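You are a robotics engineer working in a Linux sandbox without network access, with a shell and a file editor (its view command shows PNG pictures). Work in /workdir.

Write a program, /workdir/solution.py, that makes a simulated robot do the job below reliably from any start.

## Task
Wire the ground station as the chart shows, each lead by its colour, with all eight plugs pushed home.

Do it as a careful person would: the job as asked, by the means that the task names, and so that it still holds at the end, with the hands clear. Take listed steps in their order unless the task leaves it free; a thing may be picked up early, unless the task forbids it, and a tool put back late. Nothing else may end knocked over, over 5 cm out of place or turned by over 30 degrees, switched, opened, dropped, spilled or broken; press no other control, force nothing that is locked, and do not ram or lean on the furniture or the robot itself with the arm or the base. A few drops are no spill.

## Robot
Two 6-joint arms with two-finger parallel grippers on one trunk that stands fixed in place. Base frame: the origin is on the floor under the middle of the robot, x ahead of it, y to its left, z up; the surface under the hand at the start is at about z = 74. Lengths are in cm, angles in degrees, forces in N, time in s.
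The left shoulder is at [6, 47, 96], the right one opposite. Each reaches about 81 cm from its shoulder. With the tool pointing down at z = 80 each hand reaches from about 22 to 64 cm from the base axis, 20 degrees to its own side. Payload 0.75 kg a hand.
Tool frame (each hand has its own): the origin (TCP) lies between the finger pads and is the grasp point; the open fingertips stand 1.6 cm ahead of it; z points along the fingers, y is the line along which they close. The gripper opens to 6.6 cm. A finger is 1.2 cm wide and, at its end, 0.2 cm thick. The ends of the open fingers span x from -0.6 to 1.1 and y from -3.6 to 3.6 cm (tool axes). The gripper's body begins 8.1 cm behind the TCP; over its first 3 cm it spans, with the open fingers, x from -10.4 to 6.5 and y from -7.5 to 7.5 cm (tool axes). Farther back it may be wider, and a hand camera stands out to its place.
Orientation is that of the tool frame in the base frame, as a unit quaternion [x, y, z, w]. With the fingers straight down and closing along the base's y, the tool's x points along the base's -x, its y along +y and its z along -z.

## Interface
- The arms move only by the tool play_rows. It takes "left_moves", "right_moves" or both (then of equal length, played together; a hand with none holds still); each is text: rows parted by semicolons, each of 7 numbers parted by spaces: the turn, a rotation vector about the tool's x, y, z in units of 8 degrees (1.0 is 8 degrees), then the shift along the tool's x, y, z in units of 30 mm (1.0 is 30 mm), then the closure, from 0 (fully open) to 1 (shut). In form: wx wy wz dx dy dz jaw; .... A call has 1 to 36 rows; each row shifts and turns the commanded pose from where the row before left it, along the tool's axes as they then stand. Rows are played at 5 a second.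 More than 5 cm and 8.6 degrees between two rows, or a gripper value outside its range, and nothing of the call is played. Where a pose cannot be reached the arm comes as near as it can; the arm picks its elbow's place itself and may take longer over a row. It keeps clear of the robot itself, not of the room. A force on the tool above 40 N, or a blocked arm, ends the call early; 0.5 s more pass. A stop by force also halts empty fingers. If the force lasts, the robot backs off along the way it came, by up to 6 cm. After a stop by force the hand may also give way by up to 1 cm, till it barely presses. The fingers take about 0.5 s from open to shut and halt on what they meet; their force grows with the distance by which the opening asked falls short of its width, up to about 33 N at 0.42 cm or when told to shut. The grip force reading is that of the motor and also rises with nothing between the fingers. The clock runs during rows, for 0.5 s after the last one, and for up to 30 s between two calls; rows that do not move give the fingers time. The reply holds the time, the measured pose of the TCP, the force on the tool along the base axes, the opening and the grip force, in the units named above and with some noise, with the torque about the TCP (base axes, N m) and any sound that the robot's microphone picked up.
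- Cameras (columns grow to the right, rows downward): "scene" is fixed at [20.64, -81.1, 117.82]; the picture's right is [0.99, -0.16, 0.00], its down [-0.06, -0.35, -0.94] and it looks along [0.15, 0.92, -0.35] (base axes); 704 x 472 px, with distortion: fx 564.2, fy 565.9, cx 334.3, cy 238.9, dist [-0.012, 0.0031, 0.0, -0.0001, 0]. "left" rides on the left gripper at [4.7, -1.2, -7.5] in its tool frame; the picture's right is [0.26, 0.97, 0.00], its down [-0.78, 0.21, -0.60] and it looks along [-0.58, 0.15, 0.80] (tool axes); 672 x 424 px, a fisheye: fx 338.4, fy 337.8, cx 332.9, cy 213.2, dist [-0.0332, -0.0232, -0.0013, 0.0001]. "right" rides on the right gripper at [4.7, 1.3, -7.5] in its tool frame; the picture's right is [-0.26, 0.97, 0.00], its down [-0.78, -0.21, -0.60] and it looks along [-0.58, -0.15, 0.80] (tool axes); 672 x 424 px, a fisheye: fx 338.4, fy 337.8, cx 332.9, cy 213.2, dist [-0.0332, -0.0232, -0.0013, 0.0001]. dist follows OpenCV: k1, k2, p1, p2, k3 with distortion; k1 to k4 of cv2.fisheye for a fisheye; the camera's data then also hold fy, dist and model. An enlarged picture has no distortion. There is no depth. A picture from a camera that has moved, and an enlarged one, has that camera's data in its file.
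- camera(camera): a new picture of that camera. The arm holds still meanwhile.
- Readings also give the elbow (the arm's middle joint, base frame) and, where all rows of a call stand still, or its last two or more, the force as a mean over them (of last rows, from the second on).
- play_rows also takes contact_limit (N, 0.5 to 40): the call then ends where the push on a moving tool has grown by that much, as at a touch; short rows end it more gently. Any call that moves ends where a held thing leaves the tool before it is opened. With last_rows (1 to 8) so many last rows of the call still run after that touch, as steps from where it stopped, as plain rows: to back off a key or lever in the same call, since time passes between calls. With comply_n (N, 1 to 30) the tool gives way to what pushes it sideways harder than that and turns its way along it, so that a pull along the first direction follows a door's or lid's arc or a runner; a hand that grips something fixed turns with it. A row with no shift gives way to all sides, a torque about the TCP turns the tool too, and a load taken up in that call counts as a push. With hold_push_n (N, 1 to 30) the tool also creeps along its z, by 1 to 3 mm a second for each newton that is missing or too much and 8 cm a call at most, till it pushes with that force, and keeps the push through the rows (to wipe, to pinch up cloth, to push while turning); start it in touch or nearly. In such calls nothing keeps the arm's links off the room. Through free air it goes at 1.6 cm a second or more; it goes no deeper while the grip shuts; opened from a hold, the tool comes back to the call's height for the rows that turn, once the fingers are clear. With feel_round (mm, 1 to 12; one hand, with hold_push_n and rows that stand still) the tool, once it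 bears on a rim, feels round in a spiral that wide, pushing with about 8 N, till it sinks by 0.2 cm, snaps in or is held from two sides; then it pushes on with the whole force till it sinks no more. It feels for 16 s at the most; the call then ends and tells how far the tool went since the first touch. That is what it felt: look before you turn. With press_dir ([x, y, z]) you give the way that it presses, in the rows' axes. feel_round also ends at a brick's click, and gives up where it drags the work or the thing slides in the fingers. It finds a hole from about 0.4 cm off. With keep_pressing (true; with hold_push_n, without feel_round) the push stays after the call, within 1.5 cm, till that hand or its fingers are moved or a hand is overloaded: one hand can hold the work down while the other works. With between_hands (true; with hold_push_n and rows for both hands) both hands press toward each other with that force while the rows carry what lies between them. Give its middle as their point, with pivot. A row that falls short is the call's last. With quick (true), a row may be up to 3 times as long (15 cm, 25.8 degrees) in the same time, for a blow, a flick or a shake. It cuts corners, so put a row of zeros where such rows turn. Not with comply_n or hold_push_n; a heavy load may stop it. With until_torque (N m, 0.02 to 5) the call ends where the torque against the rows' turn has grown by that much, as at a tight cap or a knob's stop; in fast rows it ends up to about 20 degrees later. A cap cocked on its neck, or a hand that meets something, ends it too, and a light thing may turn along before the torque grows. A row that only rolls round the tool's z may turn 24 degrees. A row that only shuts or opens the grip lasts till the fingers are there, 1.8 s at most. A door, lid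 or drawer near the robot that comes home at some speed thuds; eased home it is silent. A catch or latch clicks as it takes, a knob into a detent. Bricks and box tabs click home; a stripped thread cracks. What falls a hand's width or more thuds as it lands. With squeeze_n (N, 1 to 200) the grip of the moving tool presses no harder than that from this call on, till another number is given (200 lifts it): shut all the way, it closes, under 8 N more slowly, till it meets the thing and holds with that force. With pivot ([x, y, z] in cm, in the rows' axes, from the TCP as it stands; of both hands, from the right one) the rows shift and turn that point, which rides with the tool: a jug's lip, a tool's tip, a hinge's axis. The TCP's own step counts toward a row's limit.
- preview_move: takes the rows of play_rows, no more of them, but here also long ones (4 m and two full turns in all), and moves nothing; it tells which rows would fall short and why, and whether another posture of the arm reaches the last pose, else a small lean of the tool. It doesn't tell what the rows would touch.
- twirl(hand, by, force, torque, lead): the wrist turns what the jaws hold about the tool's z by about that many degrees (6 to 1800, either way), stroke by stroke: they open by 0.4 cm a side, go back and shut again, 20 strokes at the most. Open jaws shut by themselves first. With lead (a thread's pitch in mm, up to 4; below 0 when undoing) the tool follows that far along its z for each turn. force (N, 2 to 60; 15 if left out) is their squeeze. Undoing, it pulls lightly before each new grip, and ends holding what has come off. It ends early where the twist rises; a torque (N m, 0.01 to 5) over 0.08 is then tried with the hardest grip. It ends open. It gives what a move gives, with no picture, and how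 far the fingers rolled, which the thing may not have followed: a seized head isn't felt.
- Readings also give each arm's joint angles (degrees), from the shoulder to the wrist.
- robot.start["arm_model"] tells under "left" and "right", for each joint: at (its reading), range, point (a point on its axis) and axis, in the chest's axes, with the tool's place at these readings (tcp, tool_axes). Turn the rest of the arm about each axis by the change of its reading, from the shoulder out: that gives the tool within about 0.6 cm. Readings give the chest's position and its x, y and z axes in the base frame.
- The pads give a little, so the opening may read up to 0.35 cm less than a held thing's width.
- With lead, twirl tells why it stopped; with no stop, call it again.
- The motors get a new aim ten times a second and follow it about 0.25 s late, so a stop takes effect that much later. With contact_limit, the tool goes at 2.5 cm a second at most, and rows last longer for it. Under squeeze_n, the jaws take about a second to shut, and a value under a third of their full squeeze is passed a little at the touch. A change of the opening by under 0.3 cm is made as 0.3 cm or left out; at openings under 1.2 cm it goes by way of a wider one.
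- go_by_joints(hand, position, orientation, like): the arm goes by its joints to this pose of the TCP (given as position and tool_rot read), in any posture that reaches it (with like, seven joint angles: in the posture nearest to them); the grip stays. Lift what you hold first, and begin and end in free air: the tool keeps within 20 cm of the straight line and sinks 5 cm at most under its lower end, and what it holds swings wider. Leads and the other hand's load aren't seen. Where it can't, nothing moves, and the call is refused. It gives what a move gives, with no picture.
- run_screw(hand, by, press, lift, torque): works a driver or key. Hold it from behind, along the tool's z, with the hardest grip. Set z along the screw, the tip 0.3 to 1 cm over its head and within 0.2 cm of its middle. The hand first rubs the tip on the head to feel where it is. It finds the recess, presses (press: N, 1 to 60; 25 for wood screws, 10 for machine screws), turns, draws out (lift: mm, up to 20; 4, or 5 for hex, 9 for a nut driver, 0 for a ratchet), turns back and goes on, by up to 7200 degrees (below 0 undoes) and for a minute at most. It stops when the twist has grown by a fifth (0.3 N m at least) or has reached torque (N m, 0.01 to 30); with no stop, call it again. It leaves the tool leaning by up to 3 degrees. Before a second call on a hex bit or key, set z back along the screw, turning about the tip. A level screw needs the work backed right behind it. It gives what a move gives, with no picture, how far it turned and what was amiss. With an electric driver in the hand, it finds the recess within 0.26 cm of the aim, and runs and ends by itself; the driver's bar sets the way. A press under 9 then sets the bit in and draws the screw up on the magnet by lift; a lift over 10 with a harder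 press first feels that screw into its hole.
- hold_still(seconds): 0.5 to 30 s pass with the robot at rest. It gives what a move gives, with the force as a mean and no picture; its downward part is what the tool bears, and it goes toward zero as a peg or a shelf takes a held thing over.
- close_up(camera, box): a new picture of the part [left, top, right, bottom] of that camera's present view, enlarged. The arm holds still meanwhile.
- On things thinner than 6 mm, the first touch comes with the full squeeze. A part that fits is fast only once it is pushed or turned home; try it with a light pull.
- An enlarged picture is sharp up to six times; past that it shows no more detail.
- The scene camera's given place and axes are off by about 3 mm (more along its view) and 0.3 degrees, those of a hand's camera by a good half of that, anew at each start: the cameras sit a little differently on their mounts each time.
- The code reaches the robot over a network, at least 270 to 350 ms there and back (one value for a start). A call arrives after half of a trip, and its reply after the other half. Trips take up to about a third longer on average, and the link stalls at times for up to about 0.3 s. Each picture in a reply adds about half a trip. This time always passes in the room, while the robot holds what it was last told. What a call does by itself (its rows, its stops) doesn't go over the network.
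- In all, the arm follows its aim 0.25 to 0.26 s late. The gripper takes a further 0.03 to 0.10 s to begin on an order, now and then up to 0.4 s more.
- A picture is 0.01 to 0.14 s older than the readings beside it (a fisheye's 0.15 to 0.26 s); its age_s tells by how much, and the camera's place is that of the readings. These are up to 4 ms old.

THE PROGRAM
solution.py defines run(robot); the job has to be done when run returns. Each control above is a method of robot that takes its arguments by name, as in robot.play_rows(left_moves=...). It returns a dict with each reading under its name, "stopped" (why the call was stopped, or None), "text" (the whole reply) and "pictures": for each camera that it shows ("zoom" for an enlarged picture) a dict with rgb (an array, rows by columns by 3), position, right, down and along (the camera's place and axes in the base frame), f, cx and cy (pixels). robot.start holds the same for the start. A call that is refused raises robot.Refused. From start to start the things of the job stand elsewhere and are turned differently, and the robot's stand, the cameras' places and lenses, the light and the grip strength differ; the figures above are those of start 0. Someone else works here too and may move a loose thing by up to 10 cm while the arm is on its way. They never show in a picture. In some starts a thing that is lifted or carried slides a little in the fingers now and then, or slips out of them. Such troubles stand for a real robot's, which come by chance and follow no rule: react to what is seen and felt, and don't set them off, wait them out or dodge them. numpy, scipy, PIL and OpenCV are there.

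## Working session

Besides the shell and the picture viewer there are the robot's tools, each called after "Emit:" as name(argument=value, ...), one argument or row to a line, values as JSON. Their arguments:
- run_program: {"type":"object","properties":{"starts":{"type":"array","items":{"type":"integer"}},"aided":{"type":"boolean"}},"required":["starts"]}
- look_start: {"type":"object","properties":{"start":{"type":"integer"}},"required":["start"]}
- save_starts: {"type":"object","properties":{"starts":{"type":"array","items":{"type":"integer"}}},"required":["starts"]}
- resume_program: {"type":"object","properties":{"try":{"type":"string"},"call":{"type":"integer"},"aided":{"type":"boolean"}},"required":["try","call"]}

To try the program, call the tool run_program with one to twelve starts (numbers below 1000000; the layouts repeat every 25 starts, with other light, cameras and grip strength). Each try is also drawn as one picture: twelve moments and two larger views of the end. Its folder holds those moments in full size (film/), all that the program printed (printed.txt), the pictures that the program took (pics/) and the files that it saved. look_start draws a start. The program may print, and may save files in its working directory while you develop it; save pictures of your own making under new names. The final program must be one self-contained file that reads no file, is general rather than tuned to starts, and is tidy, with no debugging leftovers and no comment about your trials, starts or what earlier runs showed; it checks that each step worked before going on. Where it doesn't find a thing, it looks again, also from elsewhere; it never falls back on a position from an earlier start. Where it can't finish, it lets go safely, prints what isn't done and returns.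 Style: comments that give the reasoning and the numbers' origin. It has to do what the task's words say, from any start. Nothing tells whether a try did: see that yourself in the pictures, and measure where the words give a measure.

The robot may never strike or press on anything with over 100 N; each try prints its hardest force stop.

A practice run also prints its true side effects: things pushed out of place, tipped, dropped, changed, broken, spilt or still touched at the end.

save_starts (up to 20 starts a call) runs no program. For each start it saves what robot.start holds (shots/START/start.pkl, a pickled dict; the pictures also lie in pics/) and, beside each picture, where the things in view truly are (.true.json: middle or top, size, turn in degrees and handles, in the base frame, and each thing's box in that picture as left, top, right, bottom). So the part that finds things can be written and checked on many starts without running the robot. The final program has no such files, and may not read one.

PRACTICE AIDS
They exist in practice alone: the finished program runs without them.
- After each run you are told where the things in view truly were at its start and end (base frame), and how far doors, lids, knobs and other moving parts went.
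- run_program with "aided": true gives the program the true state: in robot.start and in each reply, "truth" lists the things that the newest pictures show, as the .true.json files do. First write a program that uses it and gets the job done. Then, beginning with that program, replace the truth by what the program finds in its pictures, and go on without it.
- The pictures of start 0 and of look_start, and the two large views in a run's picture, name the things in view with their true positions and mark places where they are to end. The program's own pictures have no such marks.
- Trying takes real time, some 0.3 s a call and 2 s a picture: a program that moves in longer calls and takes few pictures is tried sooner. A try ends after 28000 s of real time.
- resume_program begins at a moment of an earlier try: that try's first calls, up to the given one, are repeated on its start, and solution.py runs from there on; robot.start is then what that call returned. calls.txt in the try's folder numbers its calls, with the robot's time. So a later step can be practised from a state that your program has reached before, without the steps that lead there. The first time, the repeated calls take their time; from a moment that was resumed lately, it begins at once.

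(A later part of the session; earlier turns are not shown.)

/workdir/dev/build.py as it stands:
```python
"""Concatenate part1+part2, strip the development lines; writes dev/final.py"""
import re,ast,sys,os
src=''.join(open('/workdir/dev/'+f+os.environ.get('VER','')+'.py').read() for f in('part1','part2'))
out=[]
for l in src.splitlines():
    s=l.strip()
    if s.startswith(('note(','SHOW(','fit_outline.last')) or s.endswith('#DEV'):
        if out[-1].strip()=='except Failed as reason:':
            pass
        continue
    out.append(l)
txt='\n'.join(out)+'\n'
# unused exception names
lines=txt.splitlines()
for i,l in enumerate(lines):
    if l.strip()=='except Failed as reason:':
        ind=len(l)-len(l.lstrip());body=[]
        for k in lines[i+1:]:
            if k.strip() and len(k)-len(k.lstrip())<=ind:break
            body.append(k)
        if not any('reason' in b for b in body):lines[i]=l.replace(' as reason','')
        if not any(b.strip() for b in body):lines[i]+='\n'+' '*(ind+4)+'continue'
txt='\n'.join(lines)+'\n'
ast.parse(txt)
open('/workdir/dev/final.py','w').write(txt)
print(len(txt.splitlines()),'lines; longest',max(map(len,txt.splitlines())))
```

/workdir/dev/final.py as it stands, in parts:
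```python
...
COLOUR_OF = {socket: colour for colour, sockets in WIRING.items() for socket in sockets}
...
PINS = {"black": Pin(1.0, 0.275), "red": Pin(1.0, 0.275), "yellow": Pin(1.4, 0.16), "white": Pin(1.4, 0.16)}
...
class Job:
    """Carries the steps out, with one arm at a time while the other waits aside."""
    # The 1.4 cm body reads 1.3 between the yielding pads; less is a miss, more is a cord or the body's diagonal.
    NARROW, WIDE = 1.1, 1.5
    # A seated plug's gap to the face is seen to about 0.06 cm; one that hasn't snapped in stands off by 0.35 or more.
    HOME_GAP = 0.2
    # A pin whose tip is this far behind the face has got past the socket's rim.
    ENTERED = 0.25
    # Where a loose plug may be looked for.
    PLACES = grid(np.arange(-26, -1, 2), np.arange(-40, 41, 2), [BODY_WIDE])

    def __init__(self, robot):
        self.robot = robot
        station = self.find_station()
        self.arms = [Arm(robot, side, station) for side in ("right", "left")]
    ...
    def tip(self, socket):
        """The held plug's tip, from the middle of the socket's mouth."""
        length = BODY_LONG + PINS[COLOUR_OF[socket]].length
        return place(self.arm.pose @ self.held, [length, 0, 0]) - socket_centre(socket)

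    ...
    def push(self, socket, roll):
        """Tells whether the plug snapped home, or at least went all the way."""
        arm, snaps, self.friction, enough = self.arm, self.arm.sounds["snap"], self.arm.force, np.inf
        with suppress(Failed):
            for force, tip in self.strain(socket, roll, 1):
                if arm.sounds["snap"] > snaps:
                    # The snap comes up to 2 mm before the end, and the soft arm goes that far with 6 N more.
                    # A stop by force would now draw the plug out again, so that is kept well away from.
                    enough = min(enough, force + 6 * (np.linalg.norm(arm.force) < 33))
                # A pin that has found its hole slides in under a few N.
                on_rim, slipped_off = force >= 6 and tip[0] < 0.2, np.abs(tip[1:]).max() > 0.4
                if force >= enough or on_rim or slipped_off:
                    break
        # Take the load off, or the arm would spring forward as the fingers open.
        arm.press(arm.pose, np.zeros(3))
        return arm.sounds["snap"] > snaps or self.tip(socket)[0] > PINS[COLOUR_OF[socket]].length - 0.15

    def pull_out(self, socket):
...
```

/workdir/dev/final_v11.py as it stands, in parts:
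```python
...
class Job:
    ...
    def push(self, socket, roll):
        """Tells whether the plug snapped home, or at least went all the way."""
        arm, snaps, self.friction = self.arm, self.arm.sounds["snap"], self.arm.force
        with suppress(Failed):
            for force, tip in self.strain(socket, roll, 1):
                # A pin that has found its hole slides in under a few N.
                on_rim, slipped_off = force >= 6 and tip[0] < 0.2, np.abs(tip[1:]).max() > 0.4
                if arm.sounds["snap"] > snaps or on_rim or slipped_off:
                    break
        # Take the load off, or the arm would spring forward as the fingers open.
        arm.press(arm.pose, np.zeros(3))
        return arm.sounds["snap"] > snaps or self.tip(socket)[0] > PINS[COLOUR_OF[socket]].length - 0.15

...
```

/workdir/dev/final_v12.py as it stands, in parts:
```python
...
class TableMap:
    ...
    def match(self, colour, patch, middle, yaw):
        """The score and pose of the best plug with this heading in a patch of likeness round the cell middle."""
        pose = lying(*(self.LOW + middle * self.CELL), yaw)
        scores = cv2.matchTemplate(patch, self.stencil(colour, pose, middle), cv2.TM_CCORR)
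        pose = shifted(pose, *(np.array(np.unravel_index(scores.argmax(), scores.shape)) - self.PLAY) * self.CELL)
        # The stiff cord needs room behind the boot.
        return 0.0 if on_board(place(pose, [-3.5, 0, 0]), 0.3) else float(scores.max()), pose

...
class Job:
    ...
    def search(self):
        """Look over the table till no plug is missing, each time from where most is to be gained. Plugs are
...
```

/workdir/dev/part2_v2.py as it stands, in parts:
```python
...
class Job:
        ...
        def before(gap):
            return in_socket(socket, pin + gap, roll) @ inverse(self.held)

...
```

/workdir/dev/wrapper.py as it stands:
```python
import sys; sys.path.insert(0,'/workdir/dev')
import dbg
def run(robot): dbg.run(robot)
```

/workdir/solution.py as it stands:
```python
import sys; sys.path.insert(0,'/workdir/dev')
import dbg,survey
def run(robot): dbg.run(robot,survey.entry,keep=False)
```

Emit:
run_program(
  starts=[1012,1017,1023,1020],
  aided=true,
)

```text
start 1012: the program ran to its end; ended at 746 s after 395 calls; force stops 1, the hardest at 40 N; side effects: none; picture: runs/037_start1012/film.png
truly, at the start (base frame, cm): power lead middle [32.5, 2.9, 74.3]; power plug middle [43.4, 8.0, 74.7], turned -82.0 degrees; power plug middle [44.3, 0.9, 74.7], turned -82.0 degrees; power lead middle [29.5, 14.0, 74.3]; power plug middle [39.7, 20.5, 74.7], turned -75.0 degrees; power plug middle [41.6, 13.5, 74.7], turned -75.0 degrees; video lead middle [34.1, -17.5, 74.3]; video plug middle [42.9, -9.1, 74.7], turned -63.0 degrees; video plug middle [46.2, -15.5, 74.7], turned -64.0 degrees; video lead middle [34.5, -32.1, 74.3]; video plug middle [44.7, -25.2, 74.7], turned -73.0 degrees; video plug middle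 [46.8, -32.1, 74.7], turned -73.0 degrees; propeller carton middle [42.0, 36.0, 74.9], turned -6.0 degrees
truly, at the end (base frame, cm): power lead middle [38.1, 7.4, 76.3]; power plug middle [49.3, 11.6, 78.4], turned -90.0 degrees; power plug middle [49.3, 4.2, 78.4], turned -90.0 degrees; power lead middle [39.6, 3.9, 77.0]; power plug middle [49.3, 16.4, 78.4], turned -91.0 degrees; power plug middle [49.3, -8.6, 78.4], turned -91.0 degrees; video lead middle [41.2, -11.4, 77.0]; video plug middle [49.5, -22.2, 78.4], turned -90.0 degrees; video plug middle [49.5, -0.6, 78.4], turned -89.0 degrees; video lead middle [38.2, -20.6, 76.2]; video plug middle [49.5, -14.6, 78.4], turned -90.0 degrees; video plug middle [49.5, -27.0, 78.4], turned -90.0 degrees; propeller carton middle [42.0, 36.0, 74.9], turned -6.0 degrees; brown pizza-style box right front ear middle [32.6, 46.4, 74.1], turned to -0.0 degrees (shut 90.0, open 0.0); brown pizza-style box right side middle [41.8, 46.4, 74.1], turned to 0.0 degrees (shut 90.0, open 0.0); brown pizza-style box wall top middle [30.0, 57.5, 74.1], turned to -0.0 degrees (shut 90.0, open 0.0)
truly, parts that move: brown pizza-style box right front ear turns from 90 (shut) to 0 (open) degrees: -0 at the start, -0 to -0 on the way, -0 at the end; brown pizza-style box right side turns from 90 (shut) to 0 (open) degrees: 0 at the start, 0 to 0 on the way, 0 at the end; brown pizza-style box wall top turns from 90 (shut) to 0 (open) degrees: -0 at the start, -0 to -0 on the way, -0 at the end; brown pizza-style box right back ear turns from 90 (shut) to 0 (open) degrees: 0 at the start, 0 to 0 on the way, 0 at the end; brown pizza-style box front wall turns from 90 (shut) to 0 (open) degrees: -0 at the start, -0 to -0 on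 the way, -0 at the end

start 1017: the program ran to its end; ended at 1010 s after 530 calls; force stops 0; side effects: none; picture: runs/037_start1017/film.png
truly, at the start (base frame, cm): power lead middle [30.2, 5.0, 74.3]; power plug middle [42.1, 6.8, 74.7], turned -99.0 degrees; power plug middle [41.0, -0.3, 74.7], turned -99.0 degrees; power lead middle [31.7, 14.4, 74.3]; power plug middle [42.3, 20.1, 74.7], turned -79.0 degrees; power plug middle [43.7, 13.0, 74.7], turned -79.0 degrees; video lead middle [35.4, -10.9, 74.3]; video plug middle [47.2, -7.4, 74.7], turned -90.0 degrees; video plug middle [47.1, -14.6, 74.7], turned -91.0 degrees; video lead middle [34.1, -28.0, 74.3]; video plug middle [45.7, -24.2, 74.7], turned -89.0 degrees; video plug middle [45.9, -31.4, 74.7], turned -89.0 degrees; propeller carton middle [42.0, 36.0, 74.9], turned -6.0 degrees; brown pizza-style box right front ear middle [32.6, 46.4, 74.1], turned to -0.0 degrees (shut 90.0, open 0.0); brown pizza-style box right side middle [41.8, 46.4, 74.1], turned to 0.0 degrees (shut 90.0, open 0.0)
truly, at the end (base frame, cm): power lead middle [38.0, 8.0, 76.4]; power plug middle [49.2, 11.6, 78.5], turned -90.0 degrees; power plug middle [49.3, 4.2, 78.4], turned -90.0 degrees; power lead middle [39.8, 3.9, 76.2]; power plug middle [49.3, 16.4, 78.4], turned -90.0 degrees; power plug middle [49.2, -8.6, 78.4], turned -91.0 degrees; video lead middle [39.6, -10.9, 77.5]; video plug middle [49.5, -22.2, 78.4], turned -90.0 degrees; video plug middle [49.5, -0.6, 78.4], turned 92.0 degrees; video lead middle [38.2, -20.9, 76.3]; video plug middle [49.5, -14.6, 78.4], turned -90.0 degrees; video plug middle [49.5, -27.0, 78.4], turned -90.0 degrees; propeller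 carton middle [42.0, 36.0, 74.9], turned -6.0 degrees; brown pizza-style box right front ear middle [32.6, 46.4, 74.1], turned to -0.0 degrees (shut 90.0, open 0.0); brown pizza-style box right side middle [41.8, 46.4, 74.1], turned to 0.0 degrees (shut 90.0, open 0.0); brown pizza-style box wall top middle [30.0, 57.5, 74.1], turned to -0.0 degrees (shut 90.0, open 0.0)
truly, parts that move: brown pizza-style box right front ear turns from 90 (shut) to 0 (open) degrees: -0 at the start, -0 to -0 on the way, -0 at the end; brown pizza-style box right side turns from 90 (shut) to 0 (open) degrees: 0 at the start, 0 to 0 on the way, 0 at the end; brown pizza-style box wall top turns from 90 (shut) to 0 (open) degrees: -0 at the start, -0 to -0 on the way, -0 at the end; brown pizza-style box right back ear turns from 90 (shut) to 0 (open) degrees: 0 at the start, 0 to 0 on the way, 0 at the end; brown pizza-style box right lid wing turns from 90 (shut) to 0 (open) degrees: 0 at the start, 0 to 0 on the way, 0 at the end

start 1023: the program ran to its end; ended at 746 s after 386 calls; force stops 0; side effects: none; picture: runs/037_start1023/film.png
truly, at the start (base frame, cm): power lead middle [33.7, 6.7, 74.3]; power plug middle [45.7, 7.7, 74.7], turned -102.0 degrees; power plug middle [44.2, 0.7, 74.7], turned -102.0 degrees; power lead middle [29.7, 20.5, 74.3]; power plug middle [41.5, 22.8, 74.7], turned -96.0 degrees; power plug middle [40.7, 15.6, 74.7], turned -96.0 degrees; video lead middle [27.7, -8.4, 74.3]; video plug middle [39.9, -8.8, 74.7], turned -109.0 degrees; video plug middle [37.5, -15.6, 74.7], turned -109.0 degrees; video lead middle [29.7, -22.4, 74.3]; video plug middle [42.0, -23.3, 74.7], turned -111.0 degrees; video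 plug middle [39.3, -30.0, 74.7], turned -111.0 degrees; propeller carton middle [42.0, 36.0, 74.9], turned -6.0 degrees; brown pizza-style box right front ear middle [32.6, 46.4, 74.1], turned to -0.0 degrees (shut 90.0, open 0.0); brown pizza-style box right side middle [41.8, 46.4, 74.1], turned to 0.0 degrees (shut 90.0, open 0.0)
truly, at the end (base frame, cm): power lead middle [39.0, 4.4, 76.4]; power plug middle [49.3, 11.6, 78.4], turned -90.0 degrees; power plug middle [49.3, 4.2, 78.4], turned -90.0 degrees; power lead middle [40.7, 4.3, 77.1]; power plug middle [49.2, -8.5, 78.4], turned -91.0 degrees; power plug middle [49.3, 16.4, 78.4], turned -89.0 degrees; video lead middle [41.2, -11.3, 77.0]; video plug middle [49.5, -22.2, 78.4], turned -90.0 degrees; video plug middle [49.5, -0.6, 78.4], turned -90.0 degrees; video lead middle [38.2, -20.6, 76.2]; video plug middle [49.5, -14.6, 78.4], turned -90.0 degrees; video plug middle [49.5, -27.0, 78.4], turned -90.0 degrees; propeller carton middle [42.0, 36.0, 74.9], turned -6.0 degrees; brown pizza-style box right front ear middle [32.6, 46.4, 74.1], turned to -0.0 degrees (shut 90.0, open 0.0); brown pizza-style box right side middle [41.8, 46.4, 74.1], turned to 0.0 degrees (shut 90.0, open 0.0); brown pizza-style box wall top middle [30.0, 57.5, 74.1], turned to -0.0 degrees (shut 90.0, open 0.0)
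truly, parts that move: brown pizza-style box right front ear turns from 90 (shut) to 0 (open) degrees: -0 at the start, -0 to -0 on the way, -0 at the end; brown pizza-style box right side turns from 90 (shut) to 0 (open) degrees: 0 at the start, 0 to 0 on the way, 0 at the end; brown pizza-style box wall top turns from 90 (shut) to 0 (open) degrees: -0 at the start, -0 to -0 on the way, -0 at the end; brown pizza-style box right back ear turns from 90 (shut) to 0 (open) degrees: 0 at the start, 0 to 0 on the way, 0 at the end; brown pizza-style box front wall turns from 90 (shut) to 0 (open) degrees: -0 at the start, -0 to -0 on the way, -0 at the end; brown pizza-style box right lid wing turns from 90 (shut) to 0 (open) degrees: 0 at the start, 0 to 0 on the way, 0 at the end

start 1020: the program ran to its end; ended at 775 s after 397 calls; force stops 0; side effects: none; picture: runs/037_start1020/film.png
truly, at the start (base frame, cm): power lead middle [30.6, 1.7, 74.3]; power plug middle [42.6, 3.0, 74.7], turned -101.0 degrees; power plug middle [41.2, -4.1, 74.7], turned -101.0 degrees; power lead middle [27.0, 13.7, 74.3]; power plug middle [38.9, 15.9, 74.7], turned -97.0 degrees; power plug middle [38.0, 8.7, 74.7], turned -97.0 degrees; video lead middle [31.9, -15.6, 74.3]; video plug middle [43.0, -10.5, 74.7], turned -82.0 degrees; video plug middle [44.0, -17.6, 74.7], turned -82.0 degrees; video lead middle [34.6, -32.1, 74.3]; video plug middle [42.4, -22.7, 74.7], turned -57.0 degrees; video plug middle [46.4, -28.7, 74.7], turned -57.0 degrees; propeller carton middle [42.0, 36.0, 74.9], turned -6.0 degrees; wiring chart middle [77.4, -11.0, 87.3], turned -104.0 degrees
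truly, at the end (base frame, cm): power lead middle [39.0, 5.0, 76.9]; power plug middle [49.3, 11.6, 78.4], turned -90.0 degrees; power plug middle [49.3, 4.2, 78.4], turned -90.0 degrees; power lead middle [39.7, 4.0, 76.9]; power plug middle [49.3, 16.4, 78.4], turned -88.0 degrees; power plug middle [49.2, -8.6, 78.5], turned -91.0 degrees; video lead middle [39.9, -12.0, 77.7]; video plug middle [49.5, -22.2, 78.4], turned 10.0 degrees; video plug middle [49.5, -0.6, 78.4], turned -90.0 degrees; video lead middle [38.2, -20.6, 76.2]; video plug middle [49.5, -14.6, 78.4], turned -90.0 degrees; video plug middle [49.5, -27.0, 78.4], turned -90.0 degrees; propeller carton middle [42.0, 36.0, 74.9], turned -6.0 degrees; brown pizza-style box right front ear middle [32.6, 46.4, 74.1], turned to -0.0 degrees (shut 90.0, open 0.0); brown pizza-style box right side middle [41.8, 46.4, 74.1], turned to 0.0 degrees (shut 90.0, open 0.0); brown pizza-style box wall top middle [30.0, 57.5, 74.1], turned to -0.0 degrees (shut 90.0, open 0.0)
truly, parts that move: brown pizza-style box right front ear turns from 90 (shut) to 0 (open) degrees: -0 at the start, -0 to -0 on the way, -0 at the end; brown pizza-style box right side turns from 90 (shut) to 0 (open) degrees: 0 at the start, 0 to 0 on the way, 0 at the end; brown pizza-style box wall top turns from 90 (shut) to 0 (open) degrees: -0 at the start, -0 to -0 on the way, -0 at the end; brown pizza-style box right back ear turns from 90 (shut) to 0 (open) degrees: 0 at the start, 0 to 0 on the way, 0 at the end; brown pizza-style box right lid wing turns from 90 (shut) to 0 (open) degrees: 0 at the start, 0 to 0 on the way, 0 at the end; brown pizza-style box front wall turns from 90 (shut) to 0 (open) degrees: -0 at the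 start, -0 to -0 on the way, -0 at the end
```

```bash
cd /workdir; cp dev/final_v12.py solution.py; cat > dev/gaps.py <<'E'
import sys,glob,cv2,numpy as np,os,re
rows=[]
for d in sorted(glob.glob(f'/workdir/runs/{sys.argv[1]}*')):
    ims=[cv2.imread(f'{d}/gap_{k}.png') if os.path.exists(f'{d}/gap_{k}.png') else np.zeros((440,330,3),np.uint8) for k in range(8)]
    rows.append(np.hstack([cv2.resize(i,None,fx=.7,fy=.7,interpolation=cv2.INTER_AREA) for i in ims]))
    S={}
    for l in open(d+'/log.txt'):
        m=re.match(r'\[(\d+)\] AT (\w+) ([A-Z ]+[A-Z]) (.*)',l)
        if m:
            x=re.search(r'\[\[(\d+\.\d)',m[4]);S.setdefault(m[3],[]).append(f"{m[2]}{'('+m[4][0]+')' if m[2]=='snap' else ''}={x[1] if x else '?'}")
    print(d[-14:])
    for k,v in S.items():
        if 'AV' not in k or any(not s.endswith('.5') for s in v):print('  ',k,' '.join(v))
os.path.exists('/workdir/pics/a.png') and os.remove('/workdir/pics/a.png')
cv2.imwrite('/workdir/pics/a.png',np.vstack(rows))
E
python dev/gaps.py 037; grep -h -B6 -A4 "stopped" runs/037_start1012/log.txt | cut -c1-200; grep -h SURVEY runs/037_start1012/log.txt
```

```text
/037_start1012
   RECEIVER DC IN snap(0)=49.3 off=49.3 check=49.3 check=49.3
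   MONITOR DC IN snap(6)=49.2 more=49.3 off=49.3 check=49.3 check=49.3
   POWER OUT B snap(6)=49.3 more=49.3 off=49.3 check=49.3 check=49.3
   POWER OUT A snap(0)=49.2 off=49.3 check=49.3
/037_start1017
   POWER OUT B snap(6)=49.3 more=49.3 off=49.2 check=49.2 snap(0)=49.3 off=49.3 check=49.2 check=49.2
   MONITOR DC IN snap(6)=49.2 more=49.2 off=49.2 check=49.2 check=49.2
   RECEIVER AV OUT off=49.0 snap(0)=49.5 off=49.5 check=49.5 check=49.5
   RECEIVER DC IN snap(0)=49.3 off=49.3 check=49.3 check=49.3
   POWER OUT A snap(0)=49.3 off=49.3 check=49.3
/037_start1020
   POWER OUT B snap(0)=49.3 off=49.3 check=49.3 check=49.3
   POWER OUT A snap(0)=49.3 off=49.3 check=49.3 check=49.3
   RECEIVER DC IN snap(0)=49.3 off=49.3 check=49.3 check=49.3
   MONITOR DC IN snap(6)=49.2 more=49.2 off=49.2 check=49.2
/037_start1023
   POWER OUT B snap(0)=49.3 off=49.3 check=49.3 check=49.3
   RECEIVER DC IN snap(6)=49.3 more=49.3 off=49.3 check=49.3 check=49.3
   POWER OUT A snap(6)=49.2 more=49.3 off=49.3 check=49.3 check=49.3
   MONITOR DC IN snap(0)=49.2 off=49.3 check=49.2
[229] push 10 [ 0.51 -0.01  0.06] [-20.3  14.2   2.7] [ 0.3 -0.1 -0.1] [ 0.4 -0.  -0.2]
[230] TEXT heard: snap
[230] push 12 [ 0.94 -0.02  0.08] [ -4.3 -10.4  -1.4] [-0.7 -0.4 -0.2] [ 0.4 -0.  -0.2]
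[231] AT snap MONITOR DC IN 6 [[49.2, -8.6, 78.4]]
[232] push 14 [1.01 0.01 0.08] [-21.2  11.9  -0.6] [-0.1 -0.1 -0.3] [ 0.4 -0.  -0.2]
[233] push 16 [ 1.05 -0.01  0.07] [-27.   15.4   1.3] [ 0.1  0.2 -0.3] [ 0.4  0.5 -1.1]
[234] TEXT stopped in row 5 (left hand): the force on the tool passed its limit at 40 N (the readings are from after the stop); the commanded pose is now the measured one
[235] AT more MONITOR DC IN 6 [[49.3, -8.6, 78.5]]
[237] AT off MONITOR DC IN 6 [ 1.04 -0.03  0.03] [-2.4  1.   7. ] [[49.3, -8.6, 78.5]]
[241] orient 0.75 [ 5.  1. 63.  1.] [-0.04 -0.03  0.02 -0.03  0.03 -0.04] 0.5 sd [0.06 0.04 0.05 0.11 0.21 0.13]
[241] orient 0.6 [13.  1. 63.  1.] [-0.05 -0.08  0.02  0.03  0.01  0.01] 0.1 sd [0.13 0.06 0.08 0.21 0.46 0.24]
[344] SURVEY POWER OUT A [-0.02 16.63 21.4 ] [[49.3, 16.4, 78.4]]
[351] SURVEY POWER OUT B [-0.11 14.97 21.6 ] [[49.3, 11.6, 78.4]]
[358] SURVEY RECEIVER DC IN [-0.2  10.38 21.46] [[49.3, 4.2, 78.4]]
[365] SURVEY RECEIVER AV OUT [-0.22  8.65 21.34] [[49.5, -0.6, 78.4]]
[373] SURVEY MONITOR DC IN [-0.21 -1.54 21.38] [[49.3, -8.6, 78.4]]
[380] SURVEY MONITOR AV IN [-0.24 -4.31 21.38] [[49.5, -14.6, 78.4]]
[387] SURVEY RECORDER AV IN [ -0.27 -21.98  21.38] [[49.5, -22.2, 78.4]]
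[394] SURVEY RECORDER AV OUT [ -0.01 -26.75  21.52] [[49.5, -27.0, 78.4]]
```

View /workdir/pics/a.png

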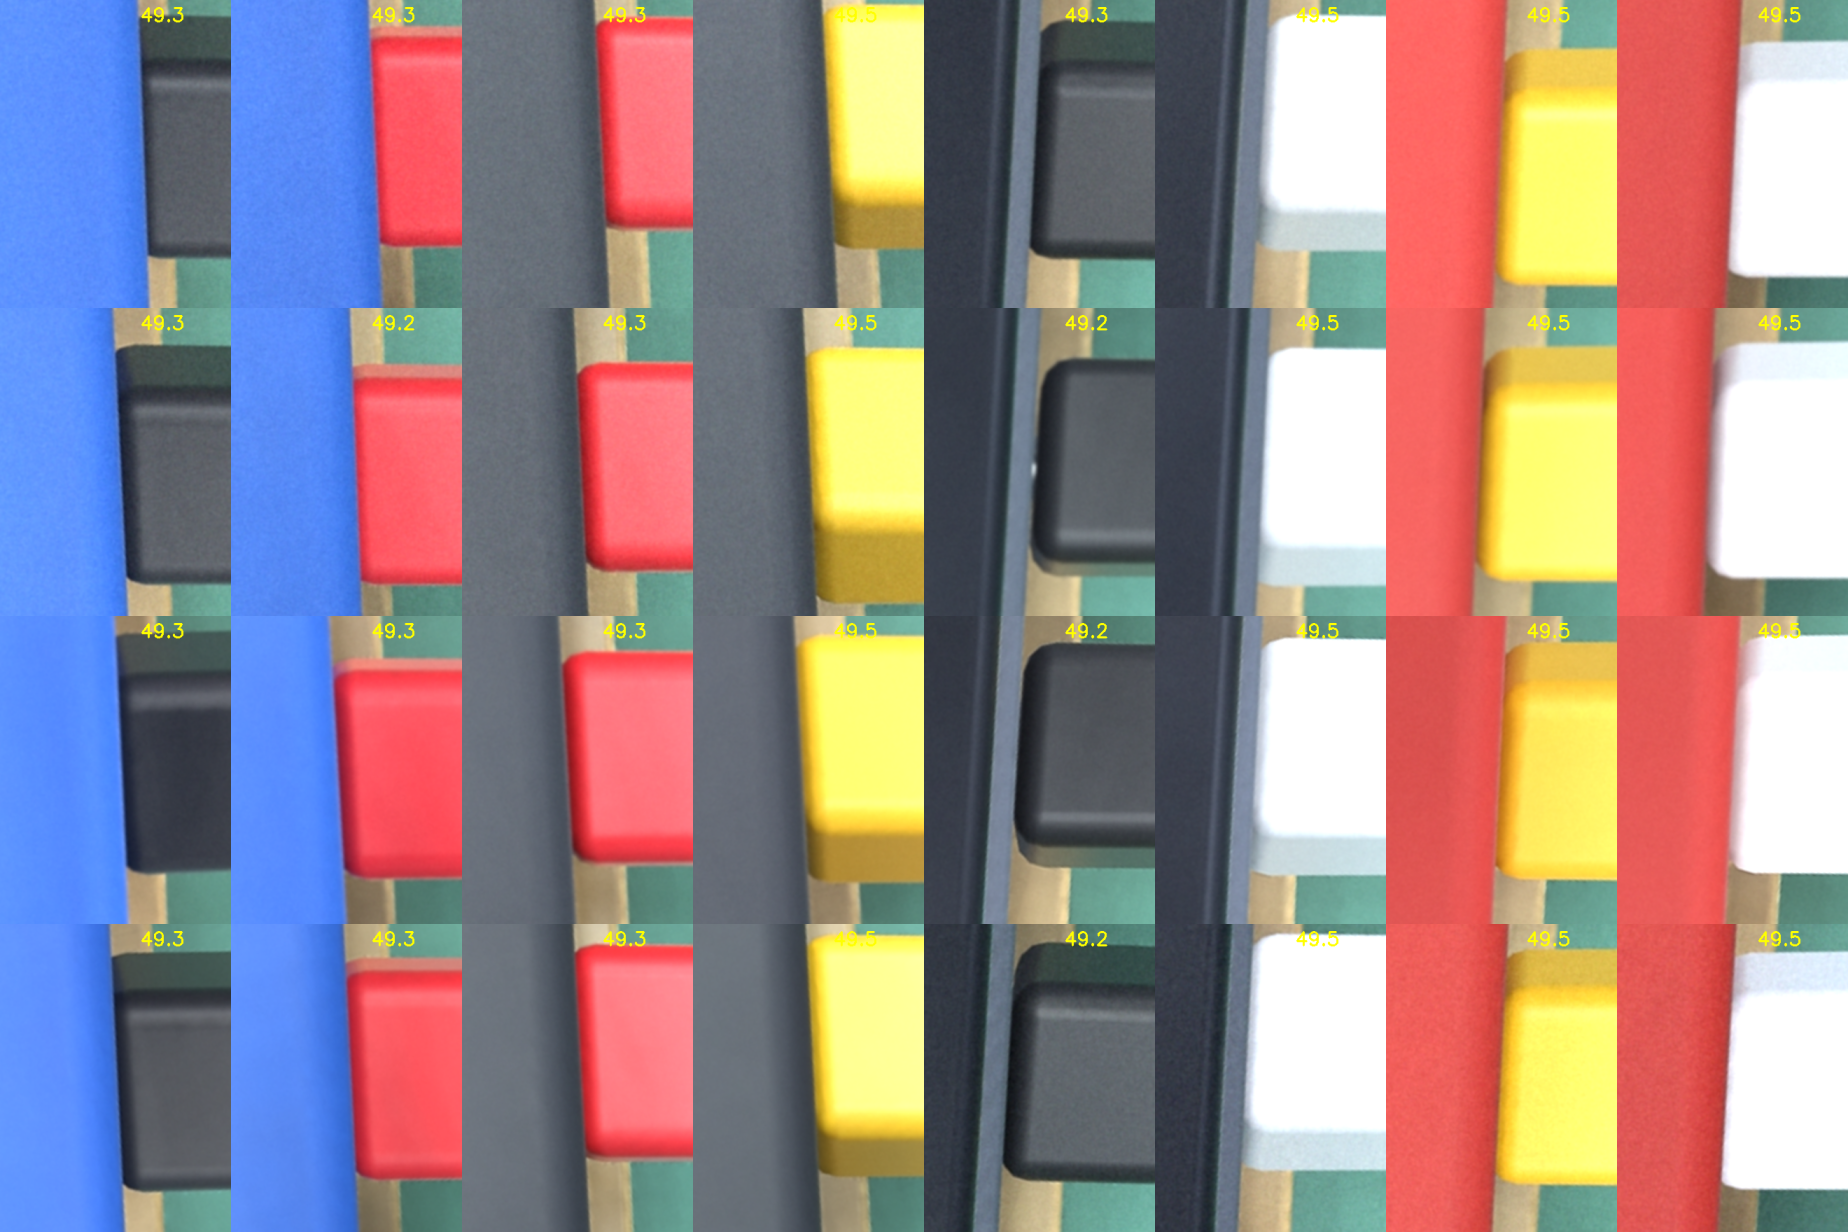

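```bash
cd /workdir; python - <<'E'
import glob,re,numpy as np,collections
for pat in ('037','03[0-3]','02[4-9]'):
    G=collections.defaultdict(list)
    for f in glob.glob(f'runs/{pat}*/log.txt'):
        for l in open(f):
            m=re.match(r'\[(\d+)\] gap ([A-Z ]+[A-Z]) (\S+) (\S+)',l)
            if m and float(m[4])>0.3:G[m[2]].append((float(m[3]),f[5:-8],m[1]))
    print(pat)
    for k,v in sorted(G.items()):
        g=np.array([a[0] for a in v]);ok=g[g<0.3]
        print(f'  {k:16s} n={len(g)} mean {ok.mean():.3f} sd {ok.std():.3f}  >0.12: {(ok>0.12).sum()} >0.15: {(ok>0.15).sum()} >0.2: {(g>0.2).sum()}', [a for a in v if a[0]>0.15][:4])
E
```

```text
037
  MONITOR AV IN    n=8 mean -0.002 sd 0.012  >0.12: 0 >0.15: 0 >0.2: 0 []
  MONITOR DC IN    n=6 mean -0.067 sd 0.065  >0.12: 0 >0.15: 0 >0.2: 0 []
  POWER OUT A      n=6 mean 0.037 sd 0.054  >0.12: 1 >0.15: 0 >0.2: 0 []
  POWER OUT B      n=9 mean 0.054 sd 0.016  >0.12: 0 >0.15: 0 >0.2: 0 []
  RECEIVER AV OUT  n=8 mean -0.017 sd 0.037  >0.12: 0 >0.15: 0 >0.2: 0 []
  RECEIVER DC IN   n=8 mean 0.045 sd 0.030  >0.12: 0 >0.15: 0 >0.2: 0 []
  RECORDER AV IN   n=8 mean -0.055 sd 0.017  >0.12: 0 >0.15: 0 >0.2: 0 []
  RECORDER AV OUT  n=8 mean -0.003 sd 0.020  >0.12: 0 >0.15: 0 >0.2: 0 []
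03[0-3]
  MONITOR AV IN    n=24 mean 0.001 sd 0.027  >0.12: 0 >0.15: 0 >0.2: 0 []
  MONITOR DC IN    n=21 mean -0.028 sd 0.080  >0.12: 0 >0.15: 0 >0.2: 0 []
  POWER OUT A      n=23 mean 0.031 sd 0.053  >0.12: 1 >0.15: 0 >0.2: 0 []
  POWER OUT B      n=26 mean 0.039 sd 0.040  >0.12: 0 >0.15: 0 >0.2: 0 []
  RECEIVER AV OUT  n=24 mean -0.007 sd 0.029  >0.12: 0 >0.15: 0 >0.2: 0 []
  RECEIVER DC IN   n=26 mean 0.027 sd 0.039  >0.12: 0 >0.15: 0 >0.2: 0 []
  RECORDER AV IN   n=28 mean -0.060 sd 0.030  >0.12: 0 >0.15: 0 >0.2: 0 []
  RECORDER AV OUT  n=24 mean -0.006 sd 0.029  >0.12: 0 >0.15: 0 >0.2: 0 []
02[4-9]
  MONITOR AV IN    n=48 mean -0.008 sd 0.032  >0.12: 0 >0.15: 0 >0.2: 0 []
  MONITOR DC IN    n=45 mean -0.011 sd 0.065  >0.12: 2 >0.15: 0 >0.2: 0 []
  POWER OUT A      n=46 mean 0.037 sd 0.083  >0.12: 4 >0.15: 4 >0.2: 4 [(0.26, '024_start110', '323'), (0.23, '024_start110', '326'), (0.25, '027_start220', '351'), (0.29, '027_start220', '354')]
  POWER OUT B      n=55 mean 0.034 sd 0.051  >0.12: 3 >0.15: 0 >0.2: 0 []
  RECEIVER AV OUT  n=52 mean -0.008 sd 0.032  >0.12: 0 >0.15: 0 >0.2: 0 []
  RECEIVER DC IN   n=57 mean 0.041 sd 0.059  >0.12: 2 >0.15: 1 >0.2: 2 [(0.79, '027_start221', '488'), (0.28, '027_start221', '720')]
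  RECORDER AV IN   n=54 mean -0.058 sd 0.027  >0.12: 0 >0.15: 0 >0.2: 2 [(0.46, '027_start200', '250'), (0.45, '027_start200', '253')]
  RECORDER AV OUT  n=49 mean -0.018 sd 0.032  >0.12: 0 >0.15: 0 >0.2: 0 []
```

```bash
cd /workdir; cp dev/part2_v11.py dev/part2.py; python - <<'E'
p='/workdir/dev/part2.py';s=open(p).read()
def rep(a,b):
    global s
    assert s.count(a)==1,a
    s=s.replace(a,b)
rep('''    # A seated plug's gap to the face is seen to about 0.06 cm; one that hasn't snapped in stands off by 0.35 or more.
    HOME_GAP = 0.2
''','''    # A seated plug's gap to the face is seen to about 0.05 cm. One that a cord has tugged at may stand off by 0.2,
    # and one that hasn't snapped in by 0.35 or more.
    HOME_GAP = 0.15
''')
rep('''        arm, snaps, self.friction = self.arm, self.arm.sounds["snap"], self.arm.force
''','''        arm, before, self.friction = self.arm, self.arm.sounds.copy(), self.arm.force
''')
rep('''                if arm.sounds["snap"] > snaps or on_rim or slipped_off:''','''                if arm.sounds["snap"] > before["snap"] or on_rim or slipped_off:''')
rep('''        return arm.sounds["snap"] > snaps or self.tip(socket)[0] > PINS[COLOUR_OF[socket]].length - 0.15
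''','''        # After a stop by force the robot backs off, which may draw the plug out again.
        heard = arm.sounds - before
        return heard["snap"] > heard["pop"] or self.tip(socket)[0] > PINS[COLOUR_OF[socket]].length - 0.15
''')
open(p,'w').write(s)
E
cp dev/part1.py dev/part1_v13.py; cp dev/part2.py dev/part2_v13.py; python dev/build.py; cp dev/final.py dev/final_v13.py; diff dev/final_v11.py dev/final_v13.py; (python dev/mock.py 1 0 3 | tail -3 & python dev/mock.py 3 0.07 25 | tail -3; wait); cp dev/wrapper.py solution.py
```

```text
1782 lines; longest 120
1225,1226c1225,1227
<     # A seated plug's gap to the face is seen to about 0.06 cm; one that hasn't snapped in stands off by 0.35 or more.
<     HOME_GAP = 0.2
---
>     # A seated plug's gap to the face is seen to about 0.05 cm. One that a cord has tugged at may stand off by 0.2,
>     # and one that hasn't snapped in by 0.35 or more.
>     HOME_GAP = 0.15
1628c1629
<         arm, snaps, self.friction = self.arm, self.arm.sounds["snap"], self.arm.force
---
>         arm, before, self.friction = self.arm, self.arm.sounds.copy(), self.arm.force
1633c1634
<                 if arm.sounds["snap"] > snaps or on_rim or slipped_off:
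---
>                 if arm.sounds["snap"] > before["snap"] or on_rim or slipped_off:
1637c1638,1640
<         return arm.sounds["snap"] > snaps or self.tip(socket)[0] > PINS[COLOUR_OF[socket]].length - 0.15
---
>         # After a stop by force the robot backs off, which may draw the plug out again.
>         heard = arm.sounds - before
>         return heard["snap"] > heard["pop"] or self.tip(socket)[0] > PINS[COLOUR_OF[socket]].length - 0.15
[199] ===== black [-15.   6.] right 15 MONITOR DC IN
[225] ===== black [-6.94 21.55] left 15 POWER OUT A
[276] END 8
[349] ===== black [-10.7   20.41] left 25 MONITOR DC IN
[376] ===== white [-13.51 -23.01] right 15 RECORDER AV OUT
[426] END 8
```

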